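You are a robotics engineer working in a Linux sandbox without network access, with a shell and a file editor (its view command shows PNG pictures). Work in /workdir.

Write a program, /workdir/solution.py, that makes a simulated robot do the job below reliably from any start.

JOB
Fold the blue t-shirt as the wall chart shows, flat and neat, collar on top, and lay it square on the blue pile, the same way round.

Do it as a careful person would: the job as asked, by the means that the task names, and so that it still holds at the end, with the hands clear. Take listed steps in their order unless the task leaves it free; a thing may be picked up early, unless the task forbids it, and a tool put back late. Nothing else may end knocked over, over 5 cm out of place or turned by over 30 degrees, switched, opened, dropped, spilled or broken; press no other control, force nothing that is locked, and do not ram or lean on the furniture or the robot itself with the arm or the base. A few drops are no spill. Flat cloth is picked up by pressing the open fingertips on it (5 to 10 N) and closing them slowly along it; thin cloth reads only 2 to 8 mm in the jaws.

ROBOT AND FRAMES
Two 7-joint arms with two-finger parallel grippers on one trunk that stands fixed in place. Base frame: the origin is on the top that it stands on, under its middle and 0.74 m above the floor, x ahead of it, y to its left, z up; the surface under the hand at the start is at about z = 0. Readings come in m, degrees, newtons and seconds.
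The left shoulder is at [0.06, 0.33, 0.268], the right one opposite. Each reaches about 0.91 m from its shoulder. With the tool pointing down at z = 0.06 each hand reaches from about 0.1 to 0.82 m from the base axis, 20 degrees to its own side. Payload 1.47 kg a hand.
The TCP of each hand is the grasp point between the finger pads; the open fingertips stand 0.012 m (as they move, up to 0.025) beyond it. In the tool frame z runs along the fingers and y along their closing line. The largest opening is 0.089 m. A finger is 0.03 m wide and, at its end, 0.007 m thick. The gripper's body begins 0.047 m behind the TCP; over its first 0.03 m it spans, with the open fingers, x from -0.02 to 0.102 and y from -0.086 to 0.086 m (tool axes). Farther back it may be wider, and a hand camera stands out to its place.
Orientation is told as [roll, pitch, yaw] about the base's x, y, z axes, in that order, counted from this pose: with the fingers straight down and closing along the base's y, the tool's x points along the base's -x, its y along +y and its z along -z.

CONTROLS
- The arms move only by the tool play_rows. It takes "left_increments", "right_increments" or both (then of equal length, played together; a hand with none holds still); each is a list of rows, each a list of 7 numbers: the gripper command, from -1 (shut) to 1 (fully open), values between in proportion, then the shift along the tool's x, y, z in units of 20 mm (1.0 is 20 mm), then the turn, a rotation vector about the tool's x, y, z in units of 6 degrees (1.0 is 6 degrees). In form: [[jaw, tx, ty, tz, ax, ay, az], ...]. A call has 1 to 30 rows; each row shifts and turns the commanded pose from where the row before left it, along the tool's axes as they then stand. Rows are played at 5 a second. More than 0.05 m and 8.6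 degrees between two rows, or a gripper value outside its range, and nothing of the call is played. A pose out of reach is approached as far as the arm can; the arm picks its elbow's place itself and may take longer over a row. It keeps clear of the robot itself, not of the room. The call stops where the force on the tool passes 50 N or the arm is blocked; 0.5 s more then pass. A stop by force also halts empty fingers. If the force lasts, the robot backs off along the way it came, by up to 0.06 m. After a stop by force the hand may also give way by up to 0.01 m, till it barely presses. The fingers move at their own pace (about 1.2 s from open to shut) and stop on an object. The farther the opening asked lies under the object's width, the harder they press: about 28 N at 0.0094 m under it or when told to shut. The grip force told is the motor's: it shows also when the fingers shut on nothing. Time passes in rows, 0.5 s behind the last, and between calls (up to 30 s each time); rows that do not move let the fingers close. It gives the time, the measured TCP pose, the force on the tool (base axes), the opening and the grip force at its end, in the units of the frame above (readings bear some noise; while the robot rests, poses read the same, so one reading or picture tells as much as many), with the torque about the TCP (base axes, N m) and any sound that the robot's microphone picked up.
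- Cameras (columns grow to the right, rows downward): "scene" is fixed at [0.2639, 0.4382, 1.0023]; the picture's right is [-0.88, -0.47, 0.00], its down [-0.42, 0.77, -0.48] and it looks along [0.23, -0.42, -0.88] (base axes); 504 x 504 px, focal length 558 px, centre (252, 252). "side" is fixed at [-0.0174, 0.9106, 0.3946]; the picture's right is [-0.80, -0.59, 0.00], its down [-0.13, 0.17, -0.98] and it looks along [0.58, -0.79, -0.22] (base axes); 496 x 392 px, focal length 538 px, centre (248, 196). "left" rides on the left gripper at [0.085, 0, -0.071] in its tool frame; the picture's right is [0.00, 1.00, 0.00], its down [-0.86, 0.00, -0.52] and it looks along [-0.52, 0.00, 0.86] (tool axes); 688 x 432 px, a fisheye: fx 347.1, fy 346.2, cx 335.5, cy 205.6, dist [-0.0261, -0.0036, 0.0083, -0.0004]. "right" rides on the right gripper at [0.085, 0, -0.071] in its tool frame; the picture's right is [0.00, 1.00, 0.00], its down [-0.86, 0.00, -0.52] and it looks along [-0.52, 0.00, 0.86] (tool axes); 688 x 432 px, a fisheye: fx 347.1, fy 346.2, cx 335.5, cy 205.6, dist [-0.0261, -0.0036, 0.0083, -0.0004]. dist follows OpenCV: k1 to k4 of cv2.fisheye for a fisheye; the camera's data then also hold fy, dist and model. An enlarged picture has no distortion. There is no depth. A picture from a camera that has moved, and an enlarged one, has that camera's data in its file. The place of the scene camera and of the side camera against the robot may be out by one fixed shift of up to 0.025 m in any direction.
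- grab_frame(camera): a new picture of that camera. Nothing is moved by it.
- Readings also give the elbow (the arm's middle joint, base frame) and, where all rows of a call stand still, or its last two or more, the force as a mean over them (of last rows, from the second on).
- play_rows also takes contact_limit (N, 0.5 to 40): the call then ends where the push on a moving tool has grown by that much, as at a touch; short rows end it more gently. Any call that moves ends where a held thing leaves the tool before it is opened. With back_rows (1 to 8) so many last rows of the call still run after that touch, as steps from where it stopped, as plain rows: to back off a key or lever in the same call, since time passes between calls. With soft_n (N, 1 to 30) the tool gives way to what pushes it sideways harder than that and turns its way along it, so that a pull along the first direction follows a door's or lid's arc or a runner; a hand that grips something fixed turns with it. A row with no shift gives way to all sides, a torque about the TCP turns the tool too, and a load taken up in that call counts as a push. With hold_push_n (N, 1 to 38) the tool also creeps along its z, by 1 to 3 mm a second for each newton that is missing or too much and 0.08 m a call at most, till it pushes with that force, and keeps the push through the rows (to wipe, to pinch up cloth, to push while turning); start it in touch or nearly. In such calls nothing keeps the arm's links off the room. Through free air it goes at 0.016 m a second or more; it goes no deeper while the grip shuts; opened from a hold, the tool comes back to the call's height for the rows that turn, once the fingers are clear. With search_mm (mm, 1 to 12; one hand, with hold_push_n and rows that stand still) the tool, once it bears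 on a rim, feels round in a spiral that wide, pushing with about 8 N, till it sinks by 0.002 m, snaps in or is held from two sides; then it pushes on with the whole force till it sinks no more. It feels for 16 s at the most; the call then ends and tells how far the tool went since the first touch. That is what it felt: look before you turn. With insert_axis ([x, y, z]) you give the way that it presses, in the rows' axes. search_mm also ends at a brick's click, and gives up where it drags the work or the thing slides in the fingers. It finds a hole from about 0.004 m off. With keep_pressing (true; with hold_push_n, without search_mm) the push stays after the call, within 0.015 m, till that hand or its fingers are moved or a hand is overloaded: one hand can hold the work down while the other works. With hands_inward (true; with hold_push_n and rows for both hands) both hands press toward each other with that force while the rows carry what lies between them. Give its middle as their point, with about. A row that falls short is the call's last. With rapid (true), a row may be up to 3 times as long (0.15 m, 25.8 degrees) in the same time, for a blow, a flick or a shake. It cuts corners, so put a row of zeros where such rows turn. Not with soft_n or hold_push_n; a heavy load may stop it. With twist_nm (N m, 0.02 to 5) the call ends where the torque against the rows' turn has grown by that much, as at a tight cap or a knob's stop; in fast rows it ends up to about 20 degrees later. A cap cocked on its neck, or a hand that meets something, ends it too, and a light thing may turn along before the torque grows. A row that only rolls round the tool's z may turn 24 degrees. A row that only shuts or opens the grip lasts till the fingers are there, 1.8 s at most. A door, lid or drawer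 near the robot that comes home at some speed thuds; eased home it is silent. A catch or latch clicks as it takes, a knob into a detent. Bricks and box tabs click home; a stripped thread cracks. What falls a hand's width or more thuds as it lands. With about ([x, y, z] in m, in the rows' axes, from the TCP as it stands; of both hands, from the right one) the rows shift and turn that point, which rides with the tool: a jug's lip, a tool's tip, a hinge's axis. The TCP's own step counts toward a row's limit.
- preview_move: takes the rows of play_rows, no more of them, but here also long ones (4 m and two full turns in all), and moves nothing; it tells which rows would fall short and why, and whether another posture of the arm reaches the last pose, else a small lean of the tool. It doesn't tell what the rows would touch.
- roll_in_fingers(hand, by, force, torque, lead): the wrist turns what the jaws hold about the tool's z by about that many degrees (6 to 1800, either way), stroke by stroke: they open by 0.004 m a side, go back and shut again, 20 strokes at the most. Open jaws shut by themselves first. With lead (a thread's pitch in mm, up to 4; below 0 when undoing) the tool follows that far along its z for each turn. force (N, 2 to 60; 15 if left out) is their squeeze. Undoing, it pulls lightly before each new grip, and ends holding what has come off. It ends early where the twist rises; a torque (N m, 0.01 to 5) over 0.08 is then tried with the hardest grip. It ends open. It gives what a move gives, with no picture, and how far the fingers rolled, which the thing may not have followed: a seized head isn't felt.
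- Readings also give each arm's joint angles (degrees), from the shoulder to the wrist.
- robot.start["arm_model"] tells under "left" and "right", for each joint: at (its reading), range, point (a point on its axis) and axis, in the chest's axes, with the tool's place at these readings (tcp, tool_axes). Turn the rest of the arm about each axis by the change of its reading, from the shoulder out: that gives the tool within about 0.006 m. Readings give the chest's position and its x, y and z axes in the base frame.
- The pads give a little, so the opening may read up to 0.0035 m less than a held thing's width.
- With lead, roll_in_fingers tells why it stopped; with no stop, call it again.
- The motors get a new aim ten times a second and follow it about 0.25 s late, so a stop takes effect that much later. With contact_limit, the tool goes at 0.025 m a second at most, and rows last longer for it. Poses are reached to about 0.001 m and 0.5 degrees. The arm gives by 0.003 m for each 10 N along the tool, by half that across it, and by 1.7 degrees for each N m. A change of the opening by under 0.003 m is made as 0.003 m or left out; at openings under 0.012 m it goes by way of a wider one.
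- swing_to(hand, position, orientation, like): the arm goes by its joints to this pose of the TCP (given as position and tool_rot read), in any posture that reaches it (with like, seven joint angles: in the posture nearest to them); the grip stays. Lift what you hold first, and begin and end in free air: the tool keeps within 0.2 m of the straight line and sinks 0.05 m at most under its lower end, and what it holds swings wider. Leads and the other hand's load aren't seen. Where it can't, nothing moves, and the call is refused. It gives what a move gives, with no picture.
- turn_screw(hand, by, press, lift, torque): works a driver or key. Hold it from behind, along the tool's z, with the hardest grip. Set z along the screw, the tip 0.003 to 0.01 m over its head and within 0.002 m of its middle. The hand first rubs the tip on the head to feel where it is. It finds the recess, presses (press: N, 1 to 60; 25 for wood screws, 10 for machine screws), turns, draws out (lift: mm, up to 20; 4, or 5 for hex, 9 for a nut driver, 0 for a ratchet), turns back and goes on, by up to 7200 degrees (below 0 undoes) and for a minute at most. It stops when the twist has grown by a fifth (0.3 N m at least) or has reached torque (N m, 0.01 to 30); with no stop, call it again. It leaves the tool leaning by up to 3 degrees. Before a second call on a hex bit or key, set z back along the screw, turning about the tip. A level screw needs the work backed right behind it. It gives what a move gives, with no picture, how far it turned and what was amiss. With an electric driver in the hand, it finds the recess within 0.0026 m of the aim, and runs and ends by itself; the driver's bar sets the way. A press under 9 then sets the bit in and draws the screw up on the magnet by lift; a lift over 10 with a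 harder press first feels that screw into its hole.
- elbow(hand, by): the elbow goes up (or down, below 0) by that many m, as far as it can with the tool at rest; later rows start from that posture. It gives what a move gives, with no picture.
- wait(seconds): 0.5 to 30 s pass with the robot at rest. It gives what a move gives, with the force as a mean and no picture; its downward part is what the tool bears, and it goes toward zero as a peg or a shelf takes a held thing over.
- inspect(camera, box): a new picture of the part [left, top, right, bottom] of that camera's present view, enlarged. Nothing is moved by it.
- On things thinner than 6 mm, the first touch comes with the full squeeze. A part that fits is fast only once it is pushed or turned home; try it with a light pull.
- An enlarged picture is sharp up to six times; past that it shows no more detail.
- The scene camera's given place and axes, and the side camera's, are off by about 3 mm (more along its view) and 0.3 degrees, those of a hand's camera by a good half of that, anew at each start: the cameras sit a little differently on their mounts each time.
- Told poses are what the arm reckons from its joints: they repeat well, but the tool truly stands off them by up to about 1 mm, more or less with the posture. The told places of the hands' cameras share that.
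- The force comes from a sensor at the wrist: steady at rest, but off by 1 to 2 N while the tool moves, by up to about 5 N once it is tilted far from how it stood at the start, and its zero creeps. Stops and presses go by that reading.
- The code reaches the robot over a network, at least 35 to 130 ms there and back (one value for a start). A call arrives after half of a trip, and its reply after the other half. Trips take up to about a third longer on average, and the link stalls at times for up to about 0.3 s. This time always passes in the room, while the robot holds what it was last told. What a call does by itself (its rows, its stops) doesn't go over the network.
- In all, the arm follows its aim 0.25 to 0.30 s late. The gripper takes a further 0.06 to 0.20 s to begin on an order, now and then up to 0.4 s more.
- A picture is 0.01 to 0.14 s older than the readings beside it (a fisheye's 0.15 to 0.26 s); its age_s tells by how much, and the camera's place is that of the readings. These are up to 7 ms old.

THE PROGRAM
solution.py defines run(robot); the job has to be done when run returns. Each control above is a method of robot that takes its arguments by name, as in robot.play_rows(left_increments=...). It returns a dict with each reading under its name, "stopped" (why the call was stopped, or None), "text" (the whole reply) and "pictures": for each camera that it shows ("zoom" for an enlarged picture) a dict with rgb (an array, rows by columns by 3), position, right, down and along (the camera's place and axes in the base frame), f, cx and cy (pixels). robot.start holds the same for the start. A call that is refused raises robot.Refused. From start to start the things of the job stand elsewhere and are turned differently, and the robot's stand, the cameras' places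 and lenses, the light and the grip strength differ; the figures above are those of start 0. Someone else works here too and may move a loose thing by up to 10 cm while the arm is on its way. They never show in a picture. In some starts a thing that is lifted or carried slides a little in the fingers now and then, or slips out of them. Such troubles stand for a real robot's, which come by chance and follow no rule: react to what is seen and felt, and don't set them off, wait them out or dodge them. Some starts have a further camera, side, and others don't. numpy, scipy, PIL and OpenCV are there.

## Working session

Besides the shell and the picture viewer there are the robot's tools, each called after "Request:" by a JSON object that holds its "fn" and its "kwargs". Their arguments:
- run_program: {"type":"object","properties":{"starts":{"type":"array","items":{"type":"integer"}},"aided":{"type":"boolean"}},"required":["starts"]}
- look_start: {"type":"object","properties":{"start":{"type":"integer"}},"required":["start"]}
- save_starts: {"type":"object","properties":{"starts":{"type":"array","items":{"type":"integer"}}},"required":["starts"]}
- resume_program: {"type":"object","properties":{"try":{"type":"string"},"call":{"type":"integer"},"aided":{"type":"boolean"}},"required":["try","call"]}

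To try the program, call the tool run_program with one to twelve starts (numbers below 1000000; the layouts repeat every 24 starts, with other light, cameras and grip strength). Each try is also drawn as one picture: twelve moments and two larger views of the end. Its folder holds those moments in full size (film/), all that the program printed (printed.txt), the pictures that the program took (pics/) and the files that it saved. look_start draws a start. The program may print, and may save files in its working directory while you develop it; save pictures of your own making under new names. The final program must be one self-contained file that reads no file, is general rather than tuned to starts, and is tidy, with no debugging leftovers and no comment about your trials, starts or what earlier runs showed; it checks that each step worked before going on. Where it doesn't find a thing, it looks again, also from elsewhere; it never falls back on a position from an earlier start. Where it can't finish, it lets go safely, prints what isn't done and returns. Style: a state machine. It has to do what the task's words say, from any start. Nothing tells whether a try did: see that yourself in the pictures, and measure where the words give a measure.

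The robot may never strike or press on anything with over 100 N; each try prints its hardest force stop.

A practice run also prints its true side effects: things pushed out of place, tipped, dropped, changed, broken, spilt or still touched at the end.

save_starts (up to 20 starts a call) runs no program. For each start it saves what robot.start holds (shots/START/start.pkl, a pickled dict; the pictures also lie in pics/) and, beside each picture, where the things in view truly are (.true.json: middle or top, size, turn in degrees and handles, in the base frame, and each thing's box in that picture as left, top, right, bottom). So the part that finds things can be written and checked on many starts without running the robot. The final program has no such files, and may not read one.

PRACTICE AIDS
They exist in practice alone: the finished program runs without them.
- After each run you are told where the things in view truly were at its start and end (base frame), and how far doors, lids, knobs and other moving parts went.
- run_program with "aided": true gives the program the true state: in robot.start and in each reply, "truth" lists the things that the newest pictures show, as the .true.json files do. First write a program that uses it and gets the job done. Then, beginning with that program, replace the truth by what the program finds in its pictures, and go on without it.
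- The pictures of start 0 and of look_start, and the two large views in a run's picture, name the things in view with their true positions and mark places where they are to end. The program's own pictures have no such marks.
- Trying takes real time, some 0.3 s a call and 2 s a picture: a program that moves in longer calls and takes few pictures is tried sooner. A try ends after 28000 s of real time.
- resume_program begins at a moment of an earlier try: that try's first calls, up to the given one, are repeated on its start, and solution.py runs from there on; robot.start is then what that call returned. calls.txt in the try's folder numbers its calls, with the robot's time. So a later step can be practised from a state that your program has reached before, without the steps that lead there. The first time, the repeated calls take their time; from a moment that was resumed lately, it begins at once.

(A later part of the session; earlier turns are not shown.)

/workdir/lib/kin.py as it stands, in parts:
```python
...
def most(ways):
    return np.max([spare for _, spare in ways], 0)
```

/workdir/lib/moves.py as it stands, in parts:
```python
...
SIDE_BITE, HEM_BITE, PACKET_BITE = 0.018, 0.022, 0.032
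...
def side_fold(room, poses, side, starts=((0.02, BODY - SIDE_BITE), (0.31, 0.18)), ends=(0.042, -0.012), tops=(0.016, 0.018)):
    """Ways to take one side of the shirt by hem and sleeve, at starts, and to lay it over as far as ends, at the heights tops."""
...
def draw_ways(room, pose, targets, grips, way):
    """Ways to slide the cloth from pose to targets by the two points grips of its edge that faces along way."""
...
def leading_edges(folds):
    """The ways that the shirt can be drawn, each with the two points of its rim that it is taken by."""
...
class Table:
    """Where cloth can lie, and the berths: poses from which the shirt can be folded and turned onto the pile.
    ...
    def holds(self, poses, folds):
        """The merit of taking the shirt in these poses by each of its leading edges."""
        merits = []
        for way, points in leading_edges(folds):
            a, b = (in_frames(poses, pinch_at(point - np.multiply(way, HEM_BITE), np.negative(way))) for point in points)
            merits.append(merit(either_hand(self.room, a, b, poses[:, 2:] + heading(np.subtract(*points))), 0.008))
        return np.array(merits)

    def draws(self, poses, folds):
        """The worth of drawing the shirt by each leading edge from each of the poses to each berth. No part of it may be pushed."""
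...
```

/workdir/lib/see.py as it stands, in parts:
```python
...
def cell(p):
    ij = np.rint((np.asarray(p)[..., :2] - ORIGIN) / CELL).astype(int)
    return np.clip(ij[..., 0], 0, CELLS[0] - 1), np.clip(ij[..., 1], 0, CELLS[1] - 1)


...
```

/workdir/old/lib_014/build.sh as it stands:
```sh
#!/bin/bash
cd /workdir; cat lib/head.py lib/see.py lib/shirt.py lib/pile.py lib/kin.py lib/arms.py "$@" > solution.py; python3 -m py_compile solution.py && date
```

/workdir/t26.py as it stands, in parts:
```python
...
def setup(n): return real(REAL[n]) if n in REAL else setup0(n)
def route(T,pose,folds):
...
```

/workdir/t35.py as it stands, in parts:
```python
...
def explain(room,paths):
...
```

```bash
cd /workdir && export OMP_NUM_THREADS=1; cat > t44.py <<'E'
from t35 import *
L,room,pile=setup(6); T=Table(room,pile); folds=(-1,0); B,W=T.berths[folds]
print(*[f"{B[k].round(2)} {W[k]:.3f}|" for k in range(14)])
for pose in ([.584,.065,121.7],[.54,-.05,120],[.538,-.05,119.9]):
    pose=np.array(pose); print(pose,T.worth(pose[None],folds),T.holds(pose[None],folds).T,route(T,pose,folds))
    for (way,points),worth in zip(leading_edges(folds),T.draws(pose[None],folds)[:,0]):
        best=np.argsort(-worth)[:3]; grips=[np.array(p)-np.multiply(way,HEM_BITE) for p in points]
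        print('   ',way,B[best].round(2).tolist(),worth[best],most(draw_ways(room,pose,B[best],grips,way)))
pose=np.array([.538,-.05,119.9])
for kw in ({},dict(starts=((.023,.138),(.319,.173)),ends=(.046,-.005),tops=(.016,.025))):
    Wy=sorted(side_fold(room,pose,-1,**kw),key=lambda w:-w[1]); print(Wy[0][1]); explain(room,Wy[0][0]); print([room.from_low[cell(q)].round(3) for q in Wy[0][0].values()])
E
python3 t44.py 2>&1 | sed 's/np.int64//g; s/  */ /g' | cut -c1-420
```

```text
[ 0.5 0.01 110. ] -0.019| [ 0.64 0.21 190. ] -0.026| [ 0.58 0.15 180. ] -0.028| [ 0.62 0.21 190. ] -0.029| [ 0.58 0.21 190. ] -0.031| [ 0.56 0.15 180. ] -0.033| [ 0.6 0.21 190. ] -0.033| [ 0.5 -0.03 110. ] -0.035| [ 0.54 -0.03 110. ] -0.036| [ 0.56 -0.03 110. ] -0.036| [ 0.54 0.15 180. ] -0.038| [ 0.52 0.15 180. ] -0.039| [ 0.5 -0.05 110. ] -0.041| [ 0.52 -0.05 110. ] -0.041|
[ 0.584 0.065 121.7 ] [-0.5] [[-0.5 0. 0. -0.5]] draw(0, 1)->[0.5, 0.09, 130.0] fit 0.018 | draw(-1, 0)->[0.5, 0.01, 110.0] fit 0.024 | fold-1 0.013 | fold0 0.023 | turn 0.012
 (-1, 0) [[0.5, -0.15, 100.0], [0.5, -0.13, 100.0], [0.48, -0.19, 90.0]] [-0.075 -0.076 -0.078] [-0.026 -0.026 -0.026]
 (1, 0) [[0.5, 0.01, 110.0], [0.54, -0.03, 110.0], [0.56, -0.03, 110.0]] [-1.041 -1.058 -1.058] [0.026 0.026 0.026]
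 (0, 1) [[0.5, 0.09, 130.0], [0.56, -0.13, 120.0], [0.54, -0.11, 120.0]] [-0.061 -0.086 -0.09 ] [0.04 0.04 0.04]
 (0, -1) [[0.5, 0.01, 110.0], [0.5, -0.03, 110.0], [0.52, -0.05, 110.0]] [-1.036 -1.054 -1.061] [-0.211 -0.211 -0.211]
[ 0.54 -0.05 120. ] [-0.502] [[-0.5 0. 0. -0.5]] draw(1, 0)->[0.5, 0.01, 110.0] fit 0.024 | fold-1 0.013 | fold0 0.023 | turn 0.012
 (-1, 0) [[0.5, -0.15, 100.0], [0.48, -0.21, 90.0], [0.46, -0.27, 80.0]] [-0.072 -0.078 -0.086] [-0.01 -0.01 -0.01]
 (1, 0) [[0.5, 0.01, 110.0], [0.48, 0.01, 110.0], [0.48, -0.01, 110.0]] [-0.041 -0.093 -0.094] [0.039 0.039 0.022]
 (0, 1) [[0.54, -0.11, 120.0], [0.54, -0.09, 120.0], [0.5, 0.01, 110.0]] [-0.086 -0.088 -1.036] [0.04 0.04 0.035]
 (0, -1) [[0.54, -0.03, 110.0], [0.56, -0.03, 110.0], [0.6, -0.01, 120.0]] [-0.551 -0.552 -0.574] [-0.048 -0.048 -0.048]
[ 0.538 -0.05 119.9 ] [-0.502] [[-0.5 0. 0. -0.5]] draw(0, 1)->[0.54, -0.11, 120.0] fit -0.006 | draw(1, 0)->[0.5, 0.01, 110.0] fit 0.024 | fold-1 0.013 | fold0 0.023 | turn 0.012
 (-1, 0) [[0.5, -0.15, 100.0], [0.48, -0.21, 90.0], [0.46, -0.27, 80.0]] [-0.072 -0.078 -0.086] [-0.01 -0.01 -0.01]
 (1, 0) [[0.48, 0.01, 110.0], [0.48, -0.01, 110.0], [0.52, 0.05, 130.0]] [-0.093 -0.094 -0.103] [0.039 0.022 0.02 ]
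 (0, 1) [[0.54, -0.11, 120.0], [0.54, -0.09, 120.0], [0.5, 0.01, 110.0]] [-0.086 -0.088 -1.036] [0.04 0.04 0.035]
 (0, -1) [[0.54, -0.03, 110.0], [0.56, -0.03, 110.0], [0.6, -0.01, 120.0]] [-0.551 -0.552 -0.574] [-0.046 -0.046 -0.046]
-0.07628861025568857
 left wall (0.111, 'leg', -1, 'ball', 2) robot (0.129, 'leg', 4, 'ball', 7) back (0.138, 'leg', -2, 'ball', 0) d 0.26 0.421 tw -59.0 -40.0 elb 0.09 tilt 0.0 end [ 0.37 0.21 0.02 -60.1 0. 0. ]
 right wall (-0.075, 'leg', -1, 'ball', 6) robot (0.18, 'leg', -2, 'ball', 0) back (0.166, 'leg', -2, 'ball', 0) d 0.521 0.661 tw -92.0 -76.0 elb 0.226 tilt 46.0 end [ 0.56 -0.01 0.02 -60.1 0. 0. ]
 apart 0.128 leg 2 balls ((3), (4))
[array([0.302, 0.316, 0.261, 0.218, 0.176], dtype=float32), array([0.192, 0.21 , 0.238, 0.218, 0.191], dtype=float32)]
-0.07427138802491336
 left wall (0.123, 'leg', -1, 'ball', 2) robot (0.127, 'leg', 4, 'ball', 7) back (0.138, 'leg', -2, 'ball', 0) d 0.258 0.41 tw -59.0 -41.0 elb 0.087 tilt 0.0 end [ 0.37 0.22 0.02 -60.1 0. 0. ]
 right wall (-0.073, 'leg', -1, 'ball', 6) robot (0.18, 'leg', -2, 'ball', 0) back (0.166, 'leg', -2, 'ball', 0) d 0.525 0.66 tw -93.0 -76.0 elb 0.226 tilt 47.0 end [ 0.57 -0.01 0.02 -60.1 0. 0. ]
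 apart 0.134 leg 2 balls ((3), (4))
[array([0.312, 0.312, 0.268, 0.228, 0.188], dtype=float32), array([0.194, 0.212, 0.238, 0.218, 0.192], dtype=float32)]
```

```bash
cd /workdir; ls; ls lib; wc -l lib/*.py solution.py; cat lib/build.sh
```

```text
__pycache__
e1.py
e2.py
e3.py
e4.py
fz.py
lg.py
lib
log.txt
old
pics
runs
shots
solution.py
sq.py
start0
t.py
t10.py
t11.py
t12.py
t13.py
t14.py
t15.py
t16.py
t17.py
t18.py
t19.py
t2.py
t20.py
t21.py
t22.py
t23.py
t24.py
t25.py
t26.py
t27.py
t28.py
t29.py
t3.py
t30.py
t31.py
t32.py
t33.py
t34.py
t35.py
t36.py
t37.py
t38.py
t39.py
t4.py
t40.py
t41.py
t42.py
t43.py
t44.py
t5.py
t6.py
t7.py
t8.py
t9.py
v
x.py
z.py
arms.py
base.py
build.sh
cam.py
dev.py
e15.py
e17.py
e19.py
exp.py
head.py
job1.py
job2.py
job2core.py
job3.py
job4.py
kin.py
mock.py
mont.py
moves.py
pile.py
runs.py
s.py
see.py
shape.py
shirt.py
vis.py
   188 lib/arms.py
   108 lib/base.py
    29 lib/cam.py
    36 lib/dev.py
    37 lib/e15.py
    32 lib/e17.py
    40 lib/e19.py
   207 lib/exp.py
    57 lib/head.py
   418 lib/job1.py
   444 lib/job2.py
   423 lib/job2core.py
   506 lib/job3.py
   506 lib/job4.py
   200 lib/kin.py
    64 lib/mock.py
    13 lib/mont.py
   262 lib/moves.py
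    41 lib/pile.py
    34 lib/runs.py
     3 lib/s.py
   111 lib/see.py
    89 lib/shape.py
   111 lib/shirt.py
    34 lib/vis.py
  1476 solution.py
  5469 total
#!/bin/bash
cd /workdir; cat lib/head.py lib/see.py lib/shirt.py lib/pile.py lib/kin.py lib/moves.py lib/arms.py "$@" > solution.py; python3 -m py_compile solution.py && date
```

```bash
cd /workdir; cat lib/moves.py
```

```text
ANY_SIDE, HEM_SIDES = (0, 90, 180, 270), (0, 180, -30, 30, 150, 210)
HEM_FOLD = 0
ALL_FOLDS = (1, -1, HEM_FOLD)
CREASE = 0.088
PACKET = np.array([0.208, 0.183])
FOLD_AT = 0.243
SIDE_BITE, HEM_BITE, PACKET_BITE = 0.018, 0.022, 0.032
PACKET_GAP, PACKET_TILT = 0.054, 10.0
HEM_INSET, PACKET_INSET = 0.015, 0.025
TAUT = 0.002
DRAW_LAG = 0.012
IMPOSSIBLE = -0.5


def in_frames(frames, pts):
    """Points (stage, 3) of each of the frames (..., 3) in the base frame."""
    pts = np.asarray(pts, float)
    xy = frames[..., None, :2] + turned(pts[:, :2], frames[..., 2:])
    return np.concatenate([xy, np.broadcast_to(pts[:, 2:], xy.shape[:-1] + (1,))], -1)


def pinch_at(point, inward, z=0.003, gap=GAP):
    """The two stages of a pinch at this point that sweeps the cloth inward."""
    return [(*np.subtract(point, np.multiply(inward, gap / 2)), z), (*point, z)]


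def lay_stages(hang, drag=0.04):
    """The way of a hand that lays cloth of this length down along x, ending at the origin."""
    return np.array([(hang + drag + 0.02, 0, hang + 0.02), (0.05, 0, 0.035), (0, 0, 0.012)])


def cover(polygon):
    """Points on the rim of a shape and inside it."""
    rim = resample(np.asarray(polygon, float), 0.035, closed=True)
    return np.vstack([rim, polygon, (rim[::2] + rim.mean(0)) / 2, (3 * rim[1::2] + rim.mean(0)) / 4, rim.mean(0)])


def overall(must, *wishes):
    """One score from the room that a move leaves and the room left for what is to follow."""
    terms = np.minimum([must, *wishes], 0.03)
    return terms.min(0) + 0.1 * terms.sum(0) - (must < 0.003)


def graspable(room, frames, point, middle):
    """The room left with the left hand pinching at this point of the frames, toward x = middle, and the right one at its mirror image."""
    stages = np.array(pinch_at(point, unit([middle - point[0], -point[1]])))
    left, right = (in_frames(frames, stages * [1, side, 1]) for side in (1, -1))
    return most(pair_paths(room, left, right, frames[..., 2:] + 90 * np.sign(point[1]), sides=HEM_SIDES))


def either_hand(room, a, b, line, lean=UPRIGHT):
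    """Ways for the hands along a and b, whichever takes which; line is the heading from b to a."""
    line = line + np.zeros(a.shape[:-1])
    return pair_paths(room, a, b, line, lean) + pair_paths(room, b, a, line + 180, lean)


def side_fold(room, poses, side, starts=((0.02, BODY - SIDE_BITE), (0.31, 0.18)), ends=(0.042, -0.012), tops=(0.016, 0.018)):
    """Ways to take one side of the shirt by hem and sleeve, at starts, and to lay it over as far as ends, at the heights tops."""
    arcs = []
    for (u, v), end, top in zip(starts, ends, tops):
        rise = 0.35 * (v - end)
        over = [(u, side * (v + share * (end - v)), z) for share, z in ((0.33, 0.003 + rise), (0.67, top + rise), (1, top))]
        arcs.append(in_frames(poses, pinch_at((u, side * v), (0, -side)) + over))
    return either_hand(room, arcs[1], arcs[0], poses[..., 2:])


def scooping(room, poses, arcs, most):
    """The lean along the poses that sets the outer fingers on the table when the inner ones stand on cloth, as far as the wall allows."""
    from_wall = np.min([room.from_tall[cell(arc[..., :1, :])] for arc in arcs], 0)
    return toward(poses[..., 2:]) * ((np.arange(arcs[0].shape[-2]) < 3) * np.clip((from_wall - 0.08) * 400, 0, most))[..., None]


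def hem_fold(room, poses, starts=((HEM_BITE, CREASE - HEM_INSET), (HEM_BITE, HEM_INSET - CREASE)), end=(LENGTH, 0.0)):
    """Ways to take the hem by its corners, at starts, and to lay its middle on end."""
    half = (starts[0][1] - starts[1][1]) / 2 + TAUT
    arcs = []
    for (u, v), side in zip(starts, (1, -1)):
        far, to = end[0] - u, end[1] + side * half
        over = [(u + 0.004, v + side * TAUT, 0.022), (u + 0.42 * far, (v + to) / 2, 0.42 * far), (u + 0.58 * far, (v + to) / 2, 0.42 * far),
                (end[0] - 0.03, to, 0.044), (end[0], to, 0.014)]
        arcs.append(in_frames(poses, pinch_at((u, v), (1, 0), 0.004) + over))
    lean = scooping(room, poses, arcs, 7)
    back = toward(poses[..., 2:]) * np.array([0, 0, 0, 0, 10, 25, 25])[:, None]
    return either_hand(room, *arcs, poses[..., 2:] + 90, lean) + [(paths, spare - 0.003) for paths, spare in either_hand(room, *arcs, poses[..., 2:] + 90, lean + back)]


def turn_over(room, poses, pile, size=PACKET, starts=[(FOLD_AT + PACKET_BITE, side * (CREASE - PACKET_INSET)) for side in (1, -1)]):
    """Ways to lift the folded shirt by its fold, at starts, and to lay it face up on the pile, drawing it a little toward the fold."""
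    hang = size[0] + 0.026 - PACKET_BITE
    high = hang + PILE_TOP + 0.035
    rest, drag = -0.083, 0.04
    poses, pile = np.broadcast_arrays(poses, pile)
    arcs = []
    for (u, v), side in zip(starts, (1, -1)):
        wide = v + side * TAUT
        up = pinch_at((u, v), (1, 0), 0.004, PACKET_GAP) + [(u + 0.01, wide, 0.025), (u + 0.55 * hang, wide, 0.7 * hang), (u + 0.75 * hang, wide, high)]
        down = [(rest + hang + drag, -wide, high), (rest + hang + drag - 0.02, -wide, PILE_TOP + hang - 0.01),
                (rest + drag + 0.03, -wide, PILE_TOP + 0.054), (rest, -wide, PILE_TOP + 0.014)]
        arcs.append(np.concatenate([in_frames(poses, up), in_frames(pile, down)], -2))
    lines = np.where(np.arange(9) < 5, line_of(poses[..., 2:] - 90), line_of(pile[..., 2:] + 90))
    ways = []
    for aside, cap in ((0, AMPLE), (12, 0.012)):
        lean = scooping(room, poses, arcs, PACKET_TILT) + aside * toward(pile[..., 2:] - 90) * (np.arange(9) > 4)[:, None]
        for paths, spare in pair_paths(room, *arcs[::-1], lines, lean):
            askew = np.max([np.abs(q[..., -1, 3] - q[..., 0, 3] - lines[..., -1] + lines[..., 0]) for q in paths.values()], 0)
            ways.append((paths, np.minimum(np.minimum(spare, cap + 0.01 * spare), AMPLE - 0.002 * askew)))
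    return ways


def draw_ways(room, pose, targets, grips, way):
    """Ways to slide the cloth from pose to targets by the two points grips of its edge that faces along way."""
    middle = np.array([LENGTH / 2, 0])
    shares, heights = np.array([0, 0, 0.03, 0.5, 0.97, 1]), np.array([0.004, 0.004, 0.014, 0.014, 0.014, 0.01])
    ahead = np.outer([GAP / 2, 0, 0, DRAW_LAG, DRAW_LAG, DRAW_LAG], way)
    turn = pose[2] + shares * wrap(targets[:, 2:] - pose[2])
    centre = placed(middle, pose) + shares[:, None] * (targets[:, None, :2] + turned(middle, targets[:, 2:]) - placed(middle, pose))
    a, b = (np.dstack([centre + turned(grip + ahead - middle, turn), heights + 0 * turn]) for grip in np.asarray(grips))
    return either_hand(room, a, b, turn + heading(np.subtract(*grips)))


def middle_of(poses):
    return poses[..., :2] + LENGTH / 2 * toward(poses[..., 2])


def merit(ways, enough=0.022):
    """What a step is worth, from the room that its best way leaves: 0 at best."""
    spare = most(ways)
    return np.where(spare < -0.004, IMPOSSIBLE, 0.6 * np.minimum(spare - enough, 0) + 10 * np.minimum(spare - 0.004, 0))


def without(folds, fold):
    return tuple(other for other in folds if other != fold)


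def shape_with(folds):
    """The shirt's outline while these folds are still to be made: a side (1 is along its y, -1 against it) or the hem."""
    if not folds:
        return rectangle(PACKET) + [FOLD_AT + PACKET[0] / 2, 0]
    return np.clip(WHOLE, [0, -0.205 if -1 in folds else -CREASE], [LENGTH, 0.205 if 1 in folds else CREASE])


class Hold:
    """The shirt as it hangs from two points of its pattern: x runs down, y toward the left hand's point."""

    def __init__(self, left, right):
        self.middle, self.across = (left + right) / 2, unit(left - right)
        self.sense = np.sign((np.array([LENGTH / 2, 0]) - self.middle) @ turned(self.across, -90))
        self.down = turned(self.across, -90) * self.sense

    def __call__(self, pts):
        return (pts - self.middle) @ np.array([self.down, self.across]).T

    def laid(self, frames, side):
        """Poses of the pattern once it is laid in the frames, the left hand on this side of their x."""
        origin = frames[..., :2] + turned(self(np.zeros(2)) * [1, side], frames[..., 2])
        return np.concatenate([origin, wrap(frames[..., 2:] + heading([self.down[0], side * self.across[0]]))], -1)

    def frames(self, poses, side):
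        """The frames in which to lay the shirt for its pattern to get these poses."""
        own = self.laid(np.zeros(3), side)
        turn = poses[..., 2] - own[2]
        return np.concatenate([poses[..., :2] - turned(own[:2], turn), turn[..., None]], -1)


def leading_edges(folds):
    """The ways that the shirt can be drawn, each with the two points of its rim that it is taken by."""
    if not folds:
        return [((-1, 0), [(FOLD_AT, side * (CREASE - PACKET_INSET)) for side in (1, -1)]),
                *(((0, side), [(FOLD_AT + u, side * CREASE) for u in (0.17, 0.022)]) for side in (1, -1))]
    wide = {side: BODY if side in folds else CREASE for side in (1, -1)}
    return [((-1, 0), [(0, side * (wide[side] - HEM_INSET)) for side in (1, -1)]),
            ((1, 0), [(0.41, side * min(wide[side] - HEM_INSET, 0.11)) for side in (1, -1)]),
            *(((0, side), [(0.31, side * 0.2) if side in folds else (0.35, side * CREASE), (0.02, side * wide[side])]) for side in (1, -1))]


class Table:
    """Where cloth can lie, and the berths: poses from which the shirt can be folded and turned onto the pile.

    berths holds, for each set of folds still to be made, poses and their worth, the best first. The worth is 0 at best and falls
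    with every tight move and every draw on the way to the pile.
    """

    def __init__(self, room, pile):
        self.room, self.pile = room, pile
        room.put_pile(placed(rectangle(FOLDED + 0.015), pile))
        self.home = np.array([0.36, 0.05])
        self.berths, self.berth_holds = {}, {}
        for folds in ((), (HEM_FOLD,), (1, HEM_FOLD), (-1, HEM_FOLD), ALL_FOLDS):
            reached = [(hand, (u, 0), 0.7) for hand in HANDS for u in (shape_with(folds)[:, 0].min(), 0.31)]
            poses, _ = self.spots(shape_with(folds), np.arange(60, 301, 10.0), reached, keep=50)
            worth = np.concatenate([self.worth(part, folds) for part in np.array_split(poses, 1 + len(poses) // 200)])
            order = np.argsort(-worth)
            kept = np.r_[order[:200], order[200::4]]
            poses, worth, holds = poses[kept], worth[kept], self.holds(poses[kept], folds)
            for _ in range(3):
                self.berths[folds], self.berth_holds[folds] = (poses, worth), holds
                worth = np.maximum(worth, (self.draws(poses, folds).max(-1) + holds).max(0))
            best = np.argsort(-worth)
            self.berths[folds], self.berth_holds[folds] = (poses[best], worth[best]), holds[:, best]
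            log("BERTHS", folds, len(poses), *[f"{poses[k]} {worth[k]:.3f} |" for k in best[[0, 20, -1]]])  #DEV
        self.home = middle_of(self.berths[ALL_FOLDS][0][0])

    def snug(self, poses, folds):
        fit = self.fit(shape_with(folds), poses)
        return 1.5 * (np.minimum(fit, 0.01) - 0.01) + 0.1 * (fit - 0.03)

    def worth(self, poses, folds):
        """What these poses are worth if the next fold, or the turn onto the pile, is made in them."""
        if not folds:
            return merit(turn_over(self.room, poses, self.pile)) + self.snug(poses, folds)
        merits = []
        for fold in without(folds, HEM_FOLD) or folds:
            merits.append(merit(side_fold(self.room, poses, fold) if fold != HEM_FOLD else hem_fold(self.room, poses)))
            if (possible := merits[-1] > IMPOSSIBLE).any():
                merits[-1][possible] += self.prospect(poses[possible], without(folds, fold))
        return np.max(merits, 0) + self.snug(poses, folds)

    def prospect(self, poses, folds):
        """What these poses are worth if the shirt may first be drawn elsewhere."""
        return np.maximum(self.worth(poses, folds), (self.draws(poses, folds).max(-1) + self.holds(poses, folds)).max(0))

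    def holds(self, poses, folds):
        """The merit of taking the shirt in these poses by each of its leading edges."""
        merits = []
        for way, points in leading_edges(folds):
            a, b = (in_frames(poses, pinch_at(point - np.multiply(way, HEM_BITE), np.negative(way))) for point in points)
            merits.append(merit(either_hand(self.room, a, b, poses[:, 2:] + heading(np.subtract(*points))), 0.008))
        return np.array(merits)

    def draws(self, poses, folds):
        """The worth of drawing the shirt by each leading edge from each of the poses to each berth. No part of it may be pushed."""
        (berths, worth), shape = self.berths[folds], shape_with(folds)
        corners = np.c_[(shape.min(0) + shape.max(0)) / 2 + rectangle(np.ptp(shape, axis=0)), np.zeros(4)]
        moves = turned(in_frames(berths, corners)[..., :2] - in_frames(poses, corners)[:, None, :, :2], -poses[:, 2, None, None])
        far, turn = length(moves)[..., 0], np.abs(wrap(berths[:, 2] - poses[:, 2:]))
        left = worth + self.snug(berths, folds) - (0.012 if folds else 0.02) - 0.03 * far.mean(-1) - 2e-4 * turn - (turn > 42) - (far.max(-1) < 0.03)
        return np.array([left + holds - 0.005 * (way[0] > 0) - np.any(moves @ way < 0.5 * far - 0.008, -1)
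                         for (way, _), holds in zip(leading_edges(folds), self.berth_holds[folds])])

    def fit(self, shape, frames):
        """The room that a shape has in each of the frames, less a little for lying far from the best berth."""
        off = length(frames[..., :2] + turned(np.mean(shape, 0), frames[..., 2]) - self.home)[..., 0]
        return np.minimum(self.room.free[cell(frames[..., None, :2] + turned(cover(shape), frames[..., 2:]))].min(-1), 0.03) - 0.1 * np.maximum(off - 0.12, 0)

    def spots(self, shape, headings, reached, keep=10):
        """For each heading the frames in which a shape has most room, and that room.

        reached lists hands, the points of the frame that they have to get to, and how far they may stretch for it.
        """
        xy = GRID[::10, ::10][self.room.free[::10, ::10] > 0]
        frames = np.concatenate([np.broadcast_to(xy, (len(headings), *xy.shape)), np.broadcast_to(np.reshape(headings, (-1, 1, 1)), (len(headings), len(xy), 1))], -1)
        fit = rank = np.array([self.fit(shape, row) for row in frames])
        for hand, point, far in reached:
            p = frames[..., :2] + turned(point, frames[..., 2])
            d = length(p - SHOULDER[hand][:2])[..., 0]
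            rank = np.min([rank, 0.5 * (far - d), d - 0.12, length(p)[..., 0] - 0.07, self.room.from_tall[cell(p)] - 0.025], 0)
        rank = rank - 0.03 * length(frames[..., :2] + turned(np.mean(shape, 0), frames[..., 2]) - self.home)[..., 0]
        best = np.arange(len(headings))[:, None], np.argsort(-rank, 1)[:, :keep]
        good = rank[best] > rank.max() - 0.07
        return frames[best][good], fit[best][good]
```

```bash
cd /workdir; cat lib/job4.py | head -270
```

```text
MOST_STEPS = 38
EYE_HEIGHT = 0.56
VANTAGES = (("left", (0.34, 0.18)), ("right", (0.34, -0.18)), ("left", (0.45, 0.35)), ("right", (0.5, -0.05)))
CLOTH_HEIGHTS = (0.01, 0.006, 0.006, 0.003)
CREASES = np.array([0.089, 0.087])
SPANS = {"hem": (0.265, 0.283), "top": (0.4, 0.4), "side": (0.28, 0.28)}


class Job:
    """A state machine: each state is a method that does one step and returns the next state."""

    def __init__(self, robot):
        self.arms = Arms(robot)
        self.room = self.table = self.pile = None
        self.expected = None
        self.released = []
        self.done = [None, None]
        self.scores = []
        self.berthed = False
        self.misfits = []
        self.ruled_out = set()
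        self.folds = ALL_FOLDS

    # Looking

    def pictures(self, hand, over):
        """Two pictures, ahead and down, from one point high above the table, and that point."""
        eye = np.array([*over, EYE_HEIGHT])
        if self.room is not None:
            near = length(GRID - SHOULDER[hand][:2])[..., 0] < 0.46
            spots = GRID[near & (self.room.from_tall > 0.13) & (GRID[..., 0] > 0.28) & (SIDE[hand] * GRID[..., 1] > 0.03)]
            if len(spots):
                eye[:2] = spots[np.argmin(length(spots - eye[:2]))]
        self.arms.rest()
        pictures = []
        for lean in (36, 8):
            self.arms.move({hand: [*(eye - tool_axes(0, (lean, 0)) @ CAMERA_ON_HAND), 0, lean, 0]}, rest=1)
            pictures.append(self.arms.picture(hand))
        self.arms.rest()
        return pictures, np.array(pictures[-1]["position"])

    def follow_pile(self, pictures):
        self.pile = find_pile(View(pictures, PILE_TOP - 0.002), self.pile)
        if np.linalg.norm(self.pile[:2] - self.table.pile[:2]) > 0.025:
            log("PILE MOVED", self.table.pile, self.pile)  #DEV
            self.table = Table(self.room, self.pile)

    def look(self, over):
        """Find the pile and the shirt, from above the place over or else from elsewhere."""
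        for hand, spot in (("left", over), *VANTAGES[1:]):
            pictures, eye = self.pictures(hand, spot)
            if self.done[-1] != "pile":
                self.follow_pile(pictures)
            self.view, self.hidden = View(pictures, CLOTH_HEIGHTS[len(self.folds)]), shadow_of(self.pile, eye)
            found = pieces(ndimage.binary_opening(self.view.cloth & ~self.hidden & (self.room.from_tall > -0.03)))
            if found and area(found[0]) > 0.004:
                break
        else:
            found = [filled(placed(rectangle(FOLDED - 0.04), self.pile))]
        self.shirt = Outline(found[0])
        self.ruled_out.clear()
        self.note()  #DEV

    def note(self):  #DEV
        T = [t for t in self.arms.now.get('truth', []) if t['name'] == 'blue t-shirt']  #DEV
        log("LOOK", self.arms.n, "pile", self.pile, "area", round(self.shirt.area, 4), *([T[0]['own_corners'], T[0]['neck'], T[0]['lies_open'], T[0]['top_z']] if T else []))  #DEV

    def tip(self, pose, way, low=-1.0, high=1.0):
        """The point of the rim that stands out farthest this way in the frame pose, among those with x from low to high."""
        rim = local(self.shirt.pts, pose)
        return rim[np.argmax(rim @ unit(way) - ((rim[:, 0] < low) | (rim[:, 0] > high)))]

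    def edge(self, pose, point, way):
        """Where the cloth ends on the line through point along way, in the frame pose."""
        off = local(self.shirt.pts, pose) - point
        return point + np.multiply(way, (off @ way)[np.argmax(off @ way - 10 * np.maximum(np.abs(off @ turned(way, 90)) - 0.004, 0))])

    def flank(self, pose, side, low, high):
        """How far the cloth reaches to one side, at every centimetre from low to high."""
        return np.array([side * self.edge(pose, (u, 0), (0, side))[1] for u in np.arange(low, high, 0.01)])

    def inward(self, point):
        return unit(GRID[self.shirt.mask & (length(GRID - point)[..., 0] < 0.035)].mean(0) - point)

    def box(self, turn):
        """The cloth's upright box, headed about as turn: the pose of the middle of its near end, and its length and width."""
        turn += (cv2.minAreaRect(self.shirt.pts.astype(np.float32))[2] - turn + 45) % 90 - 45
        low, high = np.percentile(local(self.shirt.pts, [0, 0, turn]), [1, 99], axis=0)
        pose = np.array([*turned([low[0], 0], turn), turn])
        left, right = (np.median(self.flank(pose, side, 0.02, max(high[0] - low[0] - 0.05, 0.03))) for side in (1, -1))
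        return np.array([*placed((0, (left - right) / 2), pose), turn]), np.array([high[0] - low[0], left + right])

    def on_pile(self, point):
        return bool(np.all(np.abs(local(point, self.pile)) < FOLDED / 2))

    # Choosing and doing

    def choose(self, options, least=-0.5):
        """The best of the options (score, paths, ...) that the arms can carry out, or None."""
        for option in sorted(options, key=lambda option: -option[0])[:16]:
            if option[0] > least and self.arms.can(option[1]):
                return option
        return None

    def choose_way(self, ways):
        option = self.choose([(spare, paths) for paths, spare in ways], -0.008)
        log("   way", np.round(most(ways), 3), option and (np.round(option[0], 3), *[np.round(q[[0, -1], 3:]).tolist() for q in option[1].values()]))  #DEV
        return option and option[1]

    def step(self, name):
        if len(self.done) > MOST_STEPS:
            raise Unfinished("the shirt does not lie neatly folded on the pile after many attempts")
        self.done.append(name)
        self.berthed = False

    def instead_of(self, state, other):
        """The state to go on with when no way was found for a state: the other one or, if that has none either, starting afresh."""
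        self.ruled_out.add(state)
        return self.string_out if other in self.ruled_out else other

    def transfer(self, paths, legs, way, wipe, gap=0.024, thick=THIN):
        """Take the cloth, carry it through the legs (stages, ease, step) of the paths and let go; tells whether it stayed in the hands."""
        self.arms.take(paths, thick)
        for stages, ease, step in legs:
            self.arms.carry(paths, stages, ease=ease, step=step)
        del self.room.barred[:1]
        self.released = [q[-1, :2] for q in paths.values()]
        while wipe > 0 and not room_to_leave(self.room, {hand: q[-1] + [*way * wipe, 0, 0, 0, 0] for hand, q in paths.items()}):
            wipe = max(wipe - 0.007, 0)
        return self.arms.let_go(paths, way, wipe, gap)

    def lay(self, paths, frame):
        self.folds = ALL_FOLDS
        self.transfer(paths, [(slice(2, 4), 5, 0.045), (slice(4, None), 3, 0.04)], -toward(frame[2]), 0.02 * (len(paths) - 1))
        self.look(placed((0.2, 0), frame))

    def check(self):
        """The state that tests the shirt, by the folds made so far."""
        return self.judge if self.folds == ALL_FOLDS else self.check_folds if self.folds else self.check_packet

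    def prospect(self, folds):
        return self.table.prospect(self.pose[None], folds)[0]

    # States: finding the shirt and getting it flat

    def survey(self):
        """Map the table with both hand cameras and find the pile and the shirt."""
        bare, blue = np.zeros((2, *CELLS), bool)
        for count, (hand, spot) in enumerate(VANTAGES):
            pictures, eye = self.pictures(hand, spot)
            view = View(pictures)
            bare |= view.bare
            blue |= view.cloth & grown(view.bare & (length(GRID - eye[:2])[..., 0] < 0.33), 0.12)
            self.room = Room(bare, blue)
            self.pile = find_pile(View(pictures, PILE_TOP - 0.002), self.pile)
            if count and self.pile is not None:
                break
        else:
            raise Unfinished("no blue pile was found, so the shirt was left as it lay")
        self.table = Table(self.room, self.pile)
        self.look(VANTAGES[0][1])
        return self.judge

    def judge(self):
        """Tell from the outline how the shirt lies, and what it needs next."""
        self.folds = ALL_FOLDS
        fits = self.shirt.find(SHIRT) if self.shirt.area > 0.065 else []
        score, self.pose = fits[0] if fits else (0.0, None)
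        self.scores.append(score)
        if score < 0.245:
            span = length(self.shirt.pts[::4, None] - self.shirt.pts[::4]).max()
            log("JUDGE unknown", fits[:1], round(span, 3))  #DEV
            strung = [name == "string" for name in self.done[:-6:-1] + [None]].index(False)
            return self.spread if span > (np.inf, 0.465, 0.465, 0.42, 0.3, 0)[strung] else self.string_out
        ink = local(GRID[self.shirt.mask & (self.view.gold | self.view.red)], self.pose)
        on_chest = np.all(np.abs(ink - WORD - [0.015, 0]) < [0.055, 0.06], 1).sum()
        self.face_up = bool(on_chest > 40 and on_chest > 0.7 * len(ink))
        self.sure = len(ink) > 40 or score > 0.68
        if not self.sure and self.expected is not None and abs(wrap(self.expected[0][2] - self.pose[2])) < 45:
            self.face_up, self.sure = self.expected[1], True
        self.hems = {side: self.tip(self.pose, (-1, side)) for side in (1, -1)}
        self.sleeves = {side: self.tip(self.pose, (0.2, side), low=0.22) for side in (1, -1)}
        self.hem_miss = {side: np.linalg.norm(self.hems[side] - HEM * [1, side]) for side in (1, -1)}
        match, (u, v) = self.shirt.match(SHIRT, self.pose, 0.012), SHIRT.pts.T
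        match = np.maximum(match, 0.8 * (u < 0.4) * grown(self.hidden | ~self.view.seen, 0.004)[cell(placed(SHIRT.pts, self.pose))])
        parts = [match[part].mean() for part in (u < 0.004, (u < 0.23) & (v > 0.15), (u < 0.23) & (v < -0.15), u > 0.405)]
        reach = min(abs(self.sleeves[side][1]) for side in (1, -1))
        self.hem_clear = min(parts[:3]) > 0.85 and max(self.hem_miss.values()) < 0.016
        ease = np.clip((len(self.misfits) - 1) // 2, 0, 3)
        log("JUDGE", round(score, 2), self.pose, "up" if self.face_up else "down", self.sure, len(ink), "parts", np.round(parts, 2), "hems", *self.hems.values(), "sleeves", *self.sleeves.values())  #DEV
        flat = min(parts[:3]) > 0.7 - 0.08 * ease and parts[3] > 0.7 and max(self.hem_miss.values()) < 0.035 + 0.004 * ease and reach > 0.175 - 0.007 * ease
        if self.berthed and not flat:
            self.misfits.append((self.done[-1], self.pose))
        if flat and not self.face_up:
            shortfall = self.table.berths[ALL_FOLDS][1][0] - self.prospect(ALL_FOLDS)
            log("   shortfall", round(shortfall, 3))  #DEV
            if shortfall < 0.025 + 0.04 * ease or self.berthed or self.done[-1] == "draw":
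                return self.fold_side
        return self.relay

    def string_out(self):
        """Lift the shirt by one tip and lay it out in a line, so that another tip comes to lie at the far end."""
        rim, mask = self.shirt.pts, self.shirt.mask
        sharp = 1 - ndimage.gaussian_filter(mask.astype(np.float32), 0.014 / CELL)[cell(rim)]
        sharp += 0.6 * length(rim - self.shirt.middle)[:, 0] - 0.3 * (distance_to(self.hidden)[cell(rim)] < 0.04) - 0.3 * (self.room.from_tall[cell(rim)] < 0.07)
        if self.released:
            sharp += 4 * np.min([length(rim - point)[:, 0] for point in self.released], 0)
        self.step("string")
        self.scores = []
        stages = lay_stages(0.5, 0.01)
        shape = [(0, -0.03), (0.25, -0.08), (0.5, -0.05), (0.5, 0.05), (0.25, 0.08), (0, 0.03)]
        spots = {hand: self.table.spots(shape, -SIDE[hand] * np.arange(30, 151, 10.0), [(hand, stages[0, :2], 0.7), (hand, (0, 0), 0.74)]) for hand in HANDS}
        for _ in range(8):
            tip = rim[np.argmax(sharp)]
            inward = self.inward(tip)
            point = tip + 0.02 * inward
            pinch = pinch_at(point, (0, 0), PILE_TOP + 0.04) if self.on_pile(point) else pinch_at(point, inward, 0.005)
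            first = np.array([*pinch, [*self.shirt.middle, 0.28]])
            options = []
            for hand, (frames, fit) in spots.items():
                p = np.concatenate([np.broadcast_to(first, (len(frames), 3, 3)), in_frames(frames, stages)], 1)
                bearing = bearing_of(hand, p, np.zeros(p.shape[:-1] + (2,)))
                turn = heading(inward) + 90 + (bearing - bearing[:, 1:2]) * (np.arange(6) > 1)
                again = graspable(self.room, np.c_[frames[:, :2] + 0.24 * toward(frames[:, 2]), frames[:, 2] + 90], (0, SIDE[hand] * 0.23), 0.0)
                for paths, spare in lone_paths(self.room, hand, p, turn, sides=ANY_SIDE):
                    score = overall(spare, fit, again) - 3e-5 * np.abs(np.abs(frames[:, 2]) - 90) + 0.002 * SIDE[hand]
                    options += [(score[k], {hand: paths[hand][k]}, frames[k]) for k in np.argsort(-score)[[0, len(score) // 8]]]
            if option := self.choose(options):
                break
            sharp[length(rim - tip)[:, 0] < 0.05] -= 10
        else:
            raise Unfinished("no hand can reach the shirt")
        _, paths, frame = option
        log("STRING", *paths, tip, frame, round(option[0], 3))  #DEV
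        self.expected = None
        self.lay(paths, frame)
        return self.judge

    def can_take(self, ends, inward, sides):
        left, right = (np.array(pinch_at(end, way)) for end, way in zip(ends, inward))
        return most(pair_paths(self.room, left, right, np.full(2, line_of(heading(ends[0] - ends[1]))), sides=sides)) > 0.003

    def lay_spots(self, shape, half, side):
        """Frames in which cloth of this shape can be laid from two points 2 * half apart, and its room in them."""
        ends = ((lay_stages(shape[:, 0].max())[0, 0], 0.8), (0, 0.82))
        reached = [(hand, (x, side * SIDE[hand] * half), far) for hand in HANDS for x, far in ends]
        return self.table.spots(shape * [1, side], np.arange(0, 201, 10.0) - 90 * side, reached, keep=8)

    def lay_options(self, ends, inward, hang, side, frames, *wishes, span=0.0, sides=ANY_SIDE):
        """Ways to lift the cloth by two ends and draw it down flat in one of the frames, the left hand on this side of its x.

        The hands move at least span apart. They may be turned by any of the sides, but best shut across the line between them.
        """
        width, middle, line = np.linalg.norm(ends[0] - ends[1]), ends.mean(0), line_of(heading(ends[0] - ends[1]))
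        shares = np.array([0, 0, 0.3, 1, 1, 1])
        first = [[*middle, 0.003], [*middle, 0.003], [*(middle + 0.7 * (self.shirt.middle - middle)), 0.6 * hang]]
        middles = np.concatenate([np.broadcast_to(first, (len(frames), 3, 3)), in_frames(frames, lay_stages(hang))], 1)
        lines = line + (line_of(frames[:, 2:] + 90 * side) - line) * shares
        out = np.dstack([toward(lines) * (width + max(span - width, 0) * shares[:, None]) / 2, 0 * lines])
        left, right = middles + out, middles - out
        for p, way in zip((left, right), inward):
            p[:, 0, :2] -= way * GAP / 2
        tail = cell(in_frames(frames, [(hang + 0.05, y, 0) for y in np.linspace(-0.15, 0.15, 5)]))
        tolls = 3e-5 * np.abs(lines[:, -1] - 90) - 0.3 * np.minimum(self.room.free[tail], 0).mean(-1)
        options = []
        for paths, spare in pair_paths(self.room, left, right, lines, sides=sides):
            score = overall(spare, self.room.from_loose[tail].min(-1) + 0.01, *wishes) - tolls
            score -= (0.02 if sides == HEM_SIDES else 0.003) * sum(np.abs(np.sin(np.radians(q[:, 1, 3] - line))) for q in paths.values())
```

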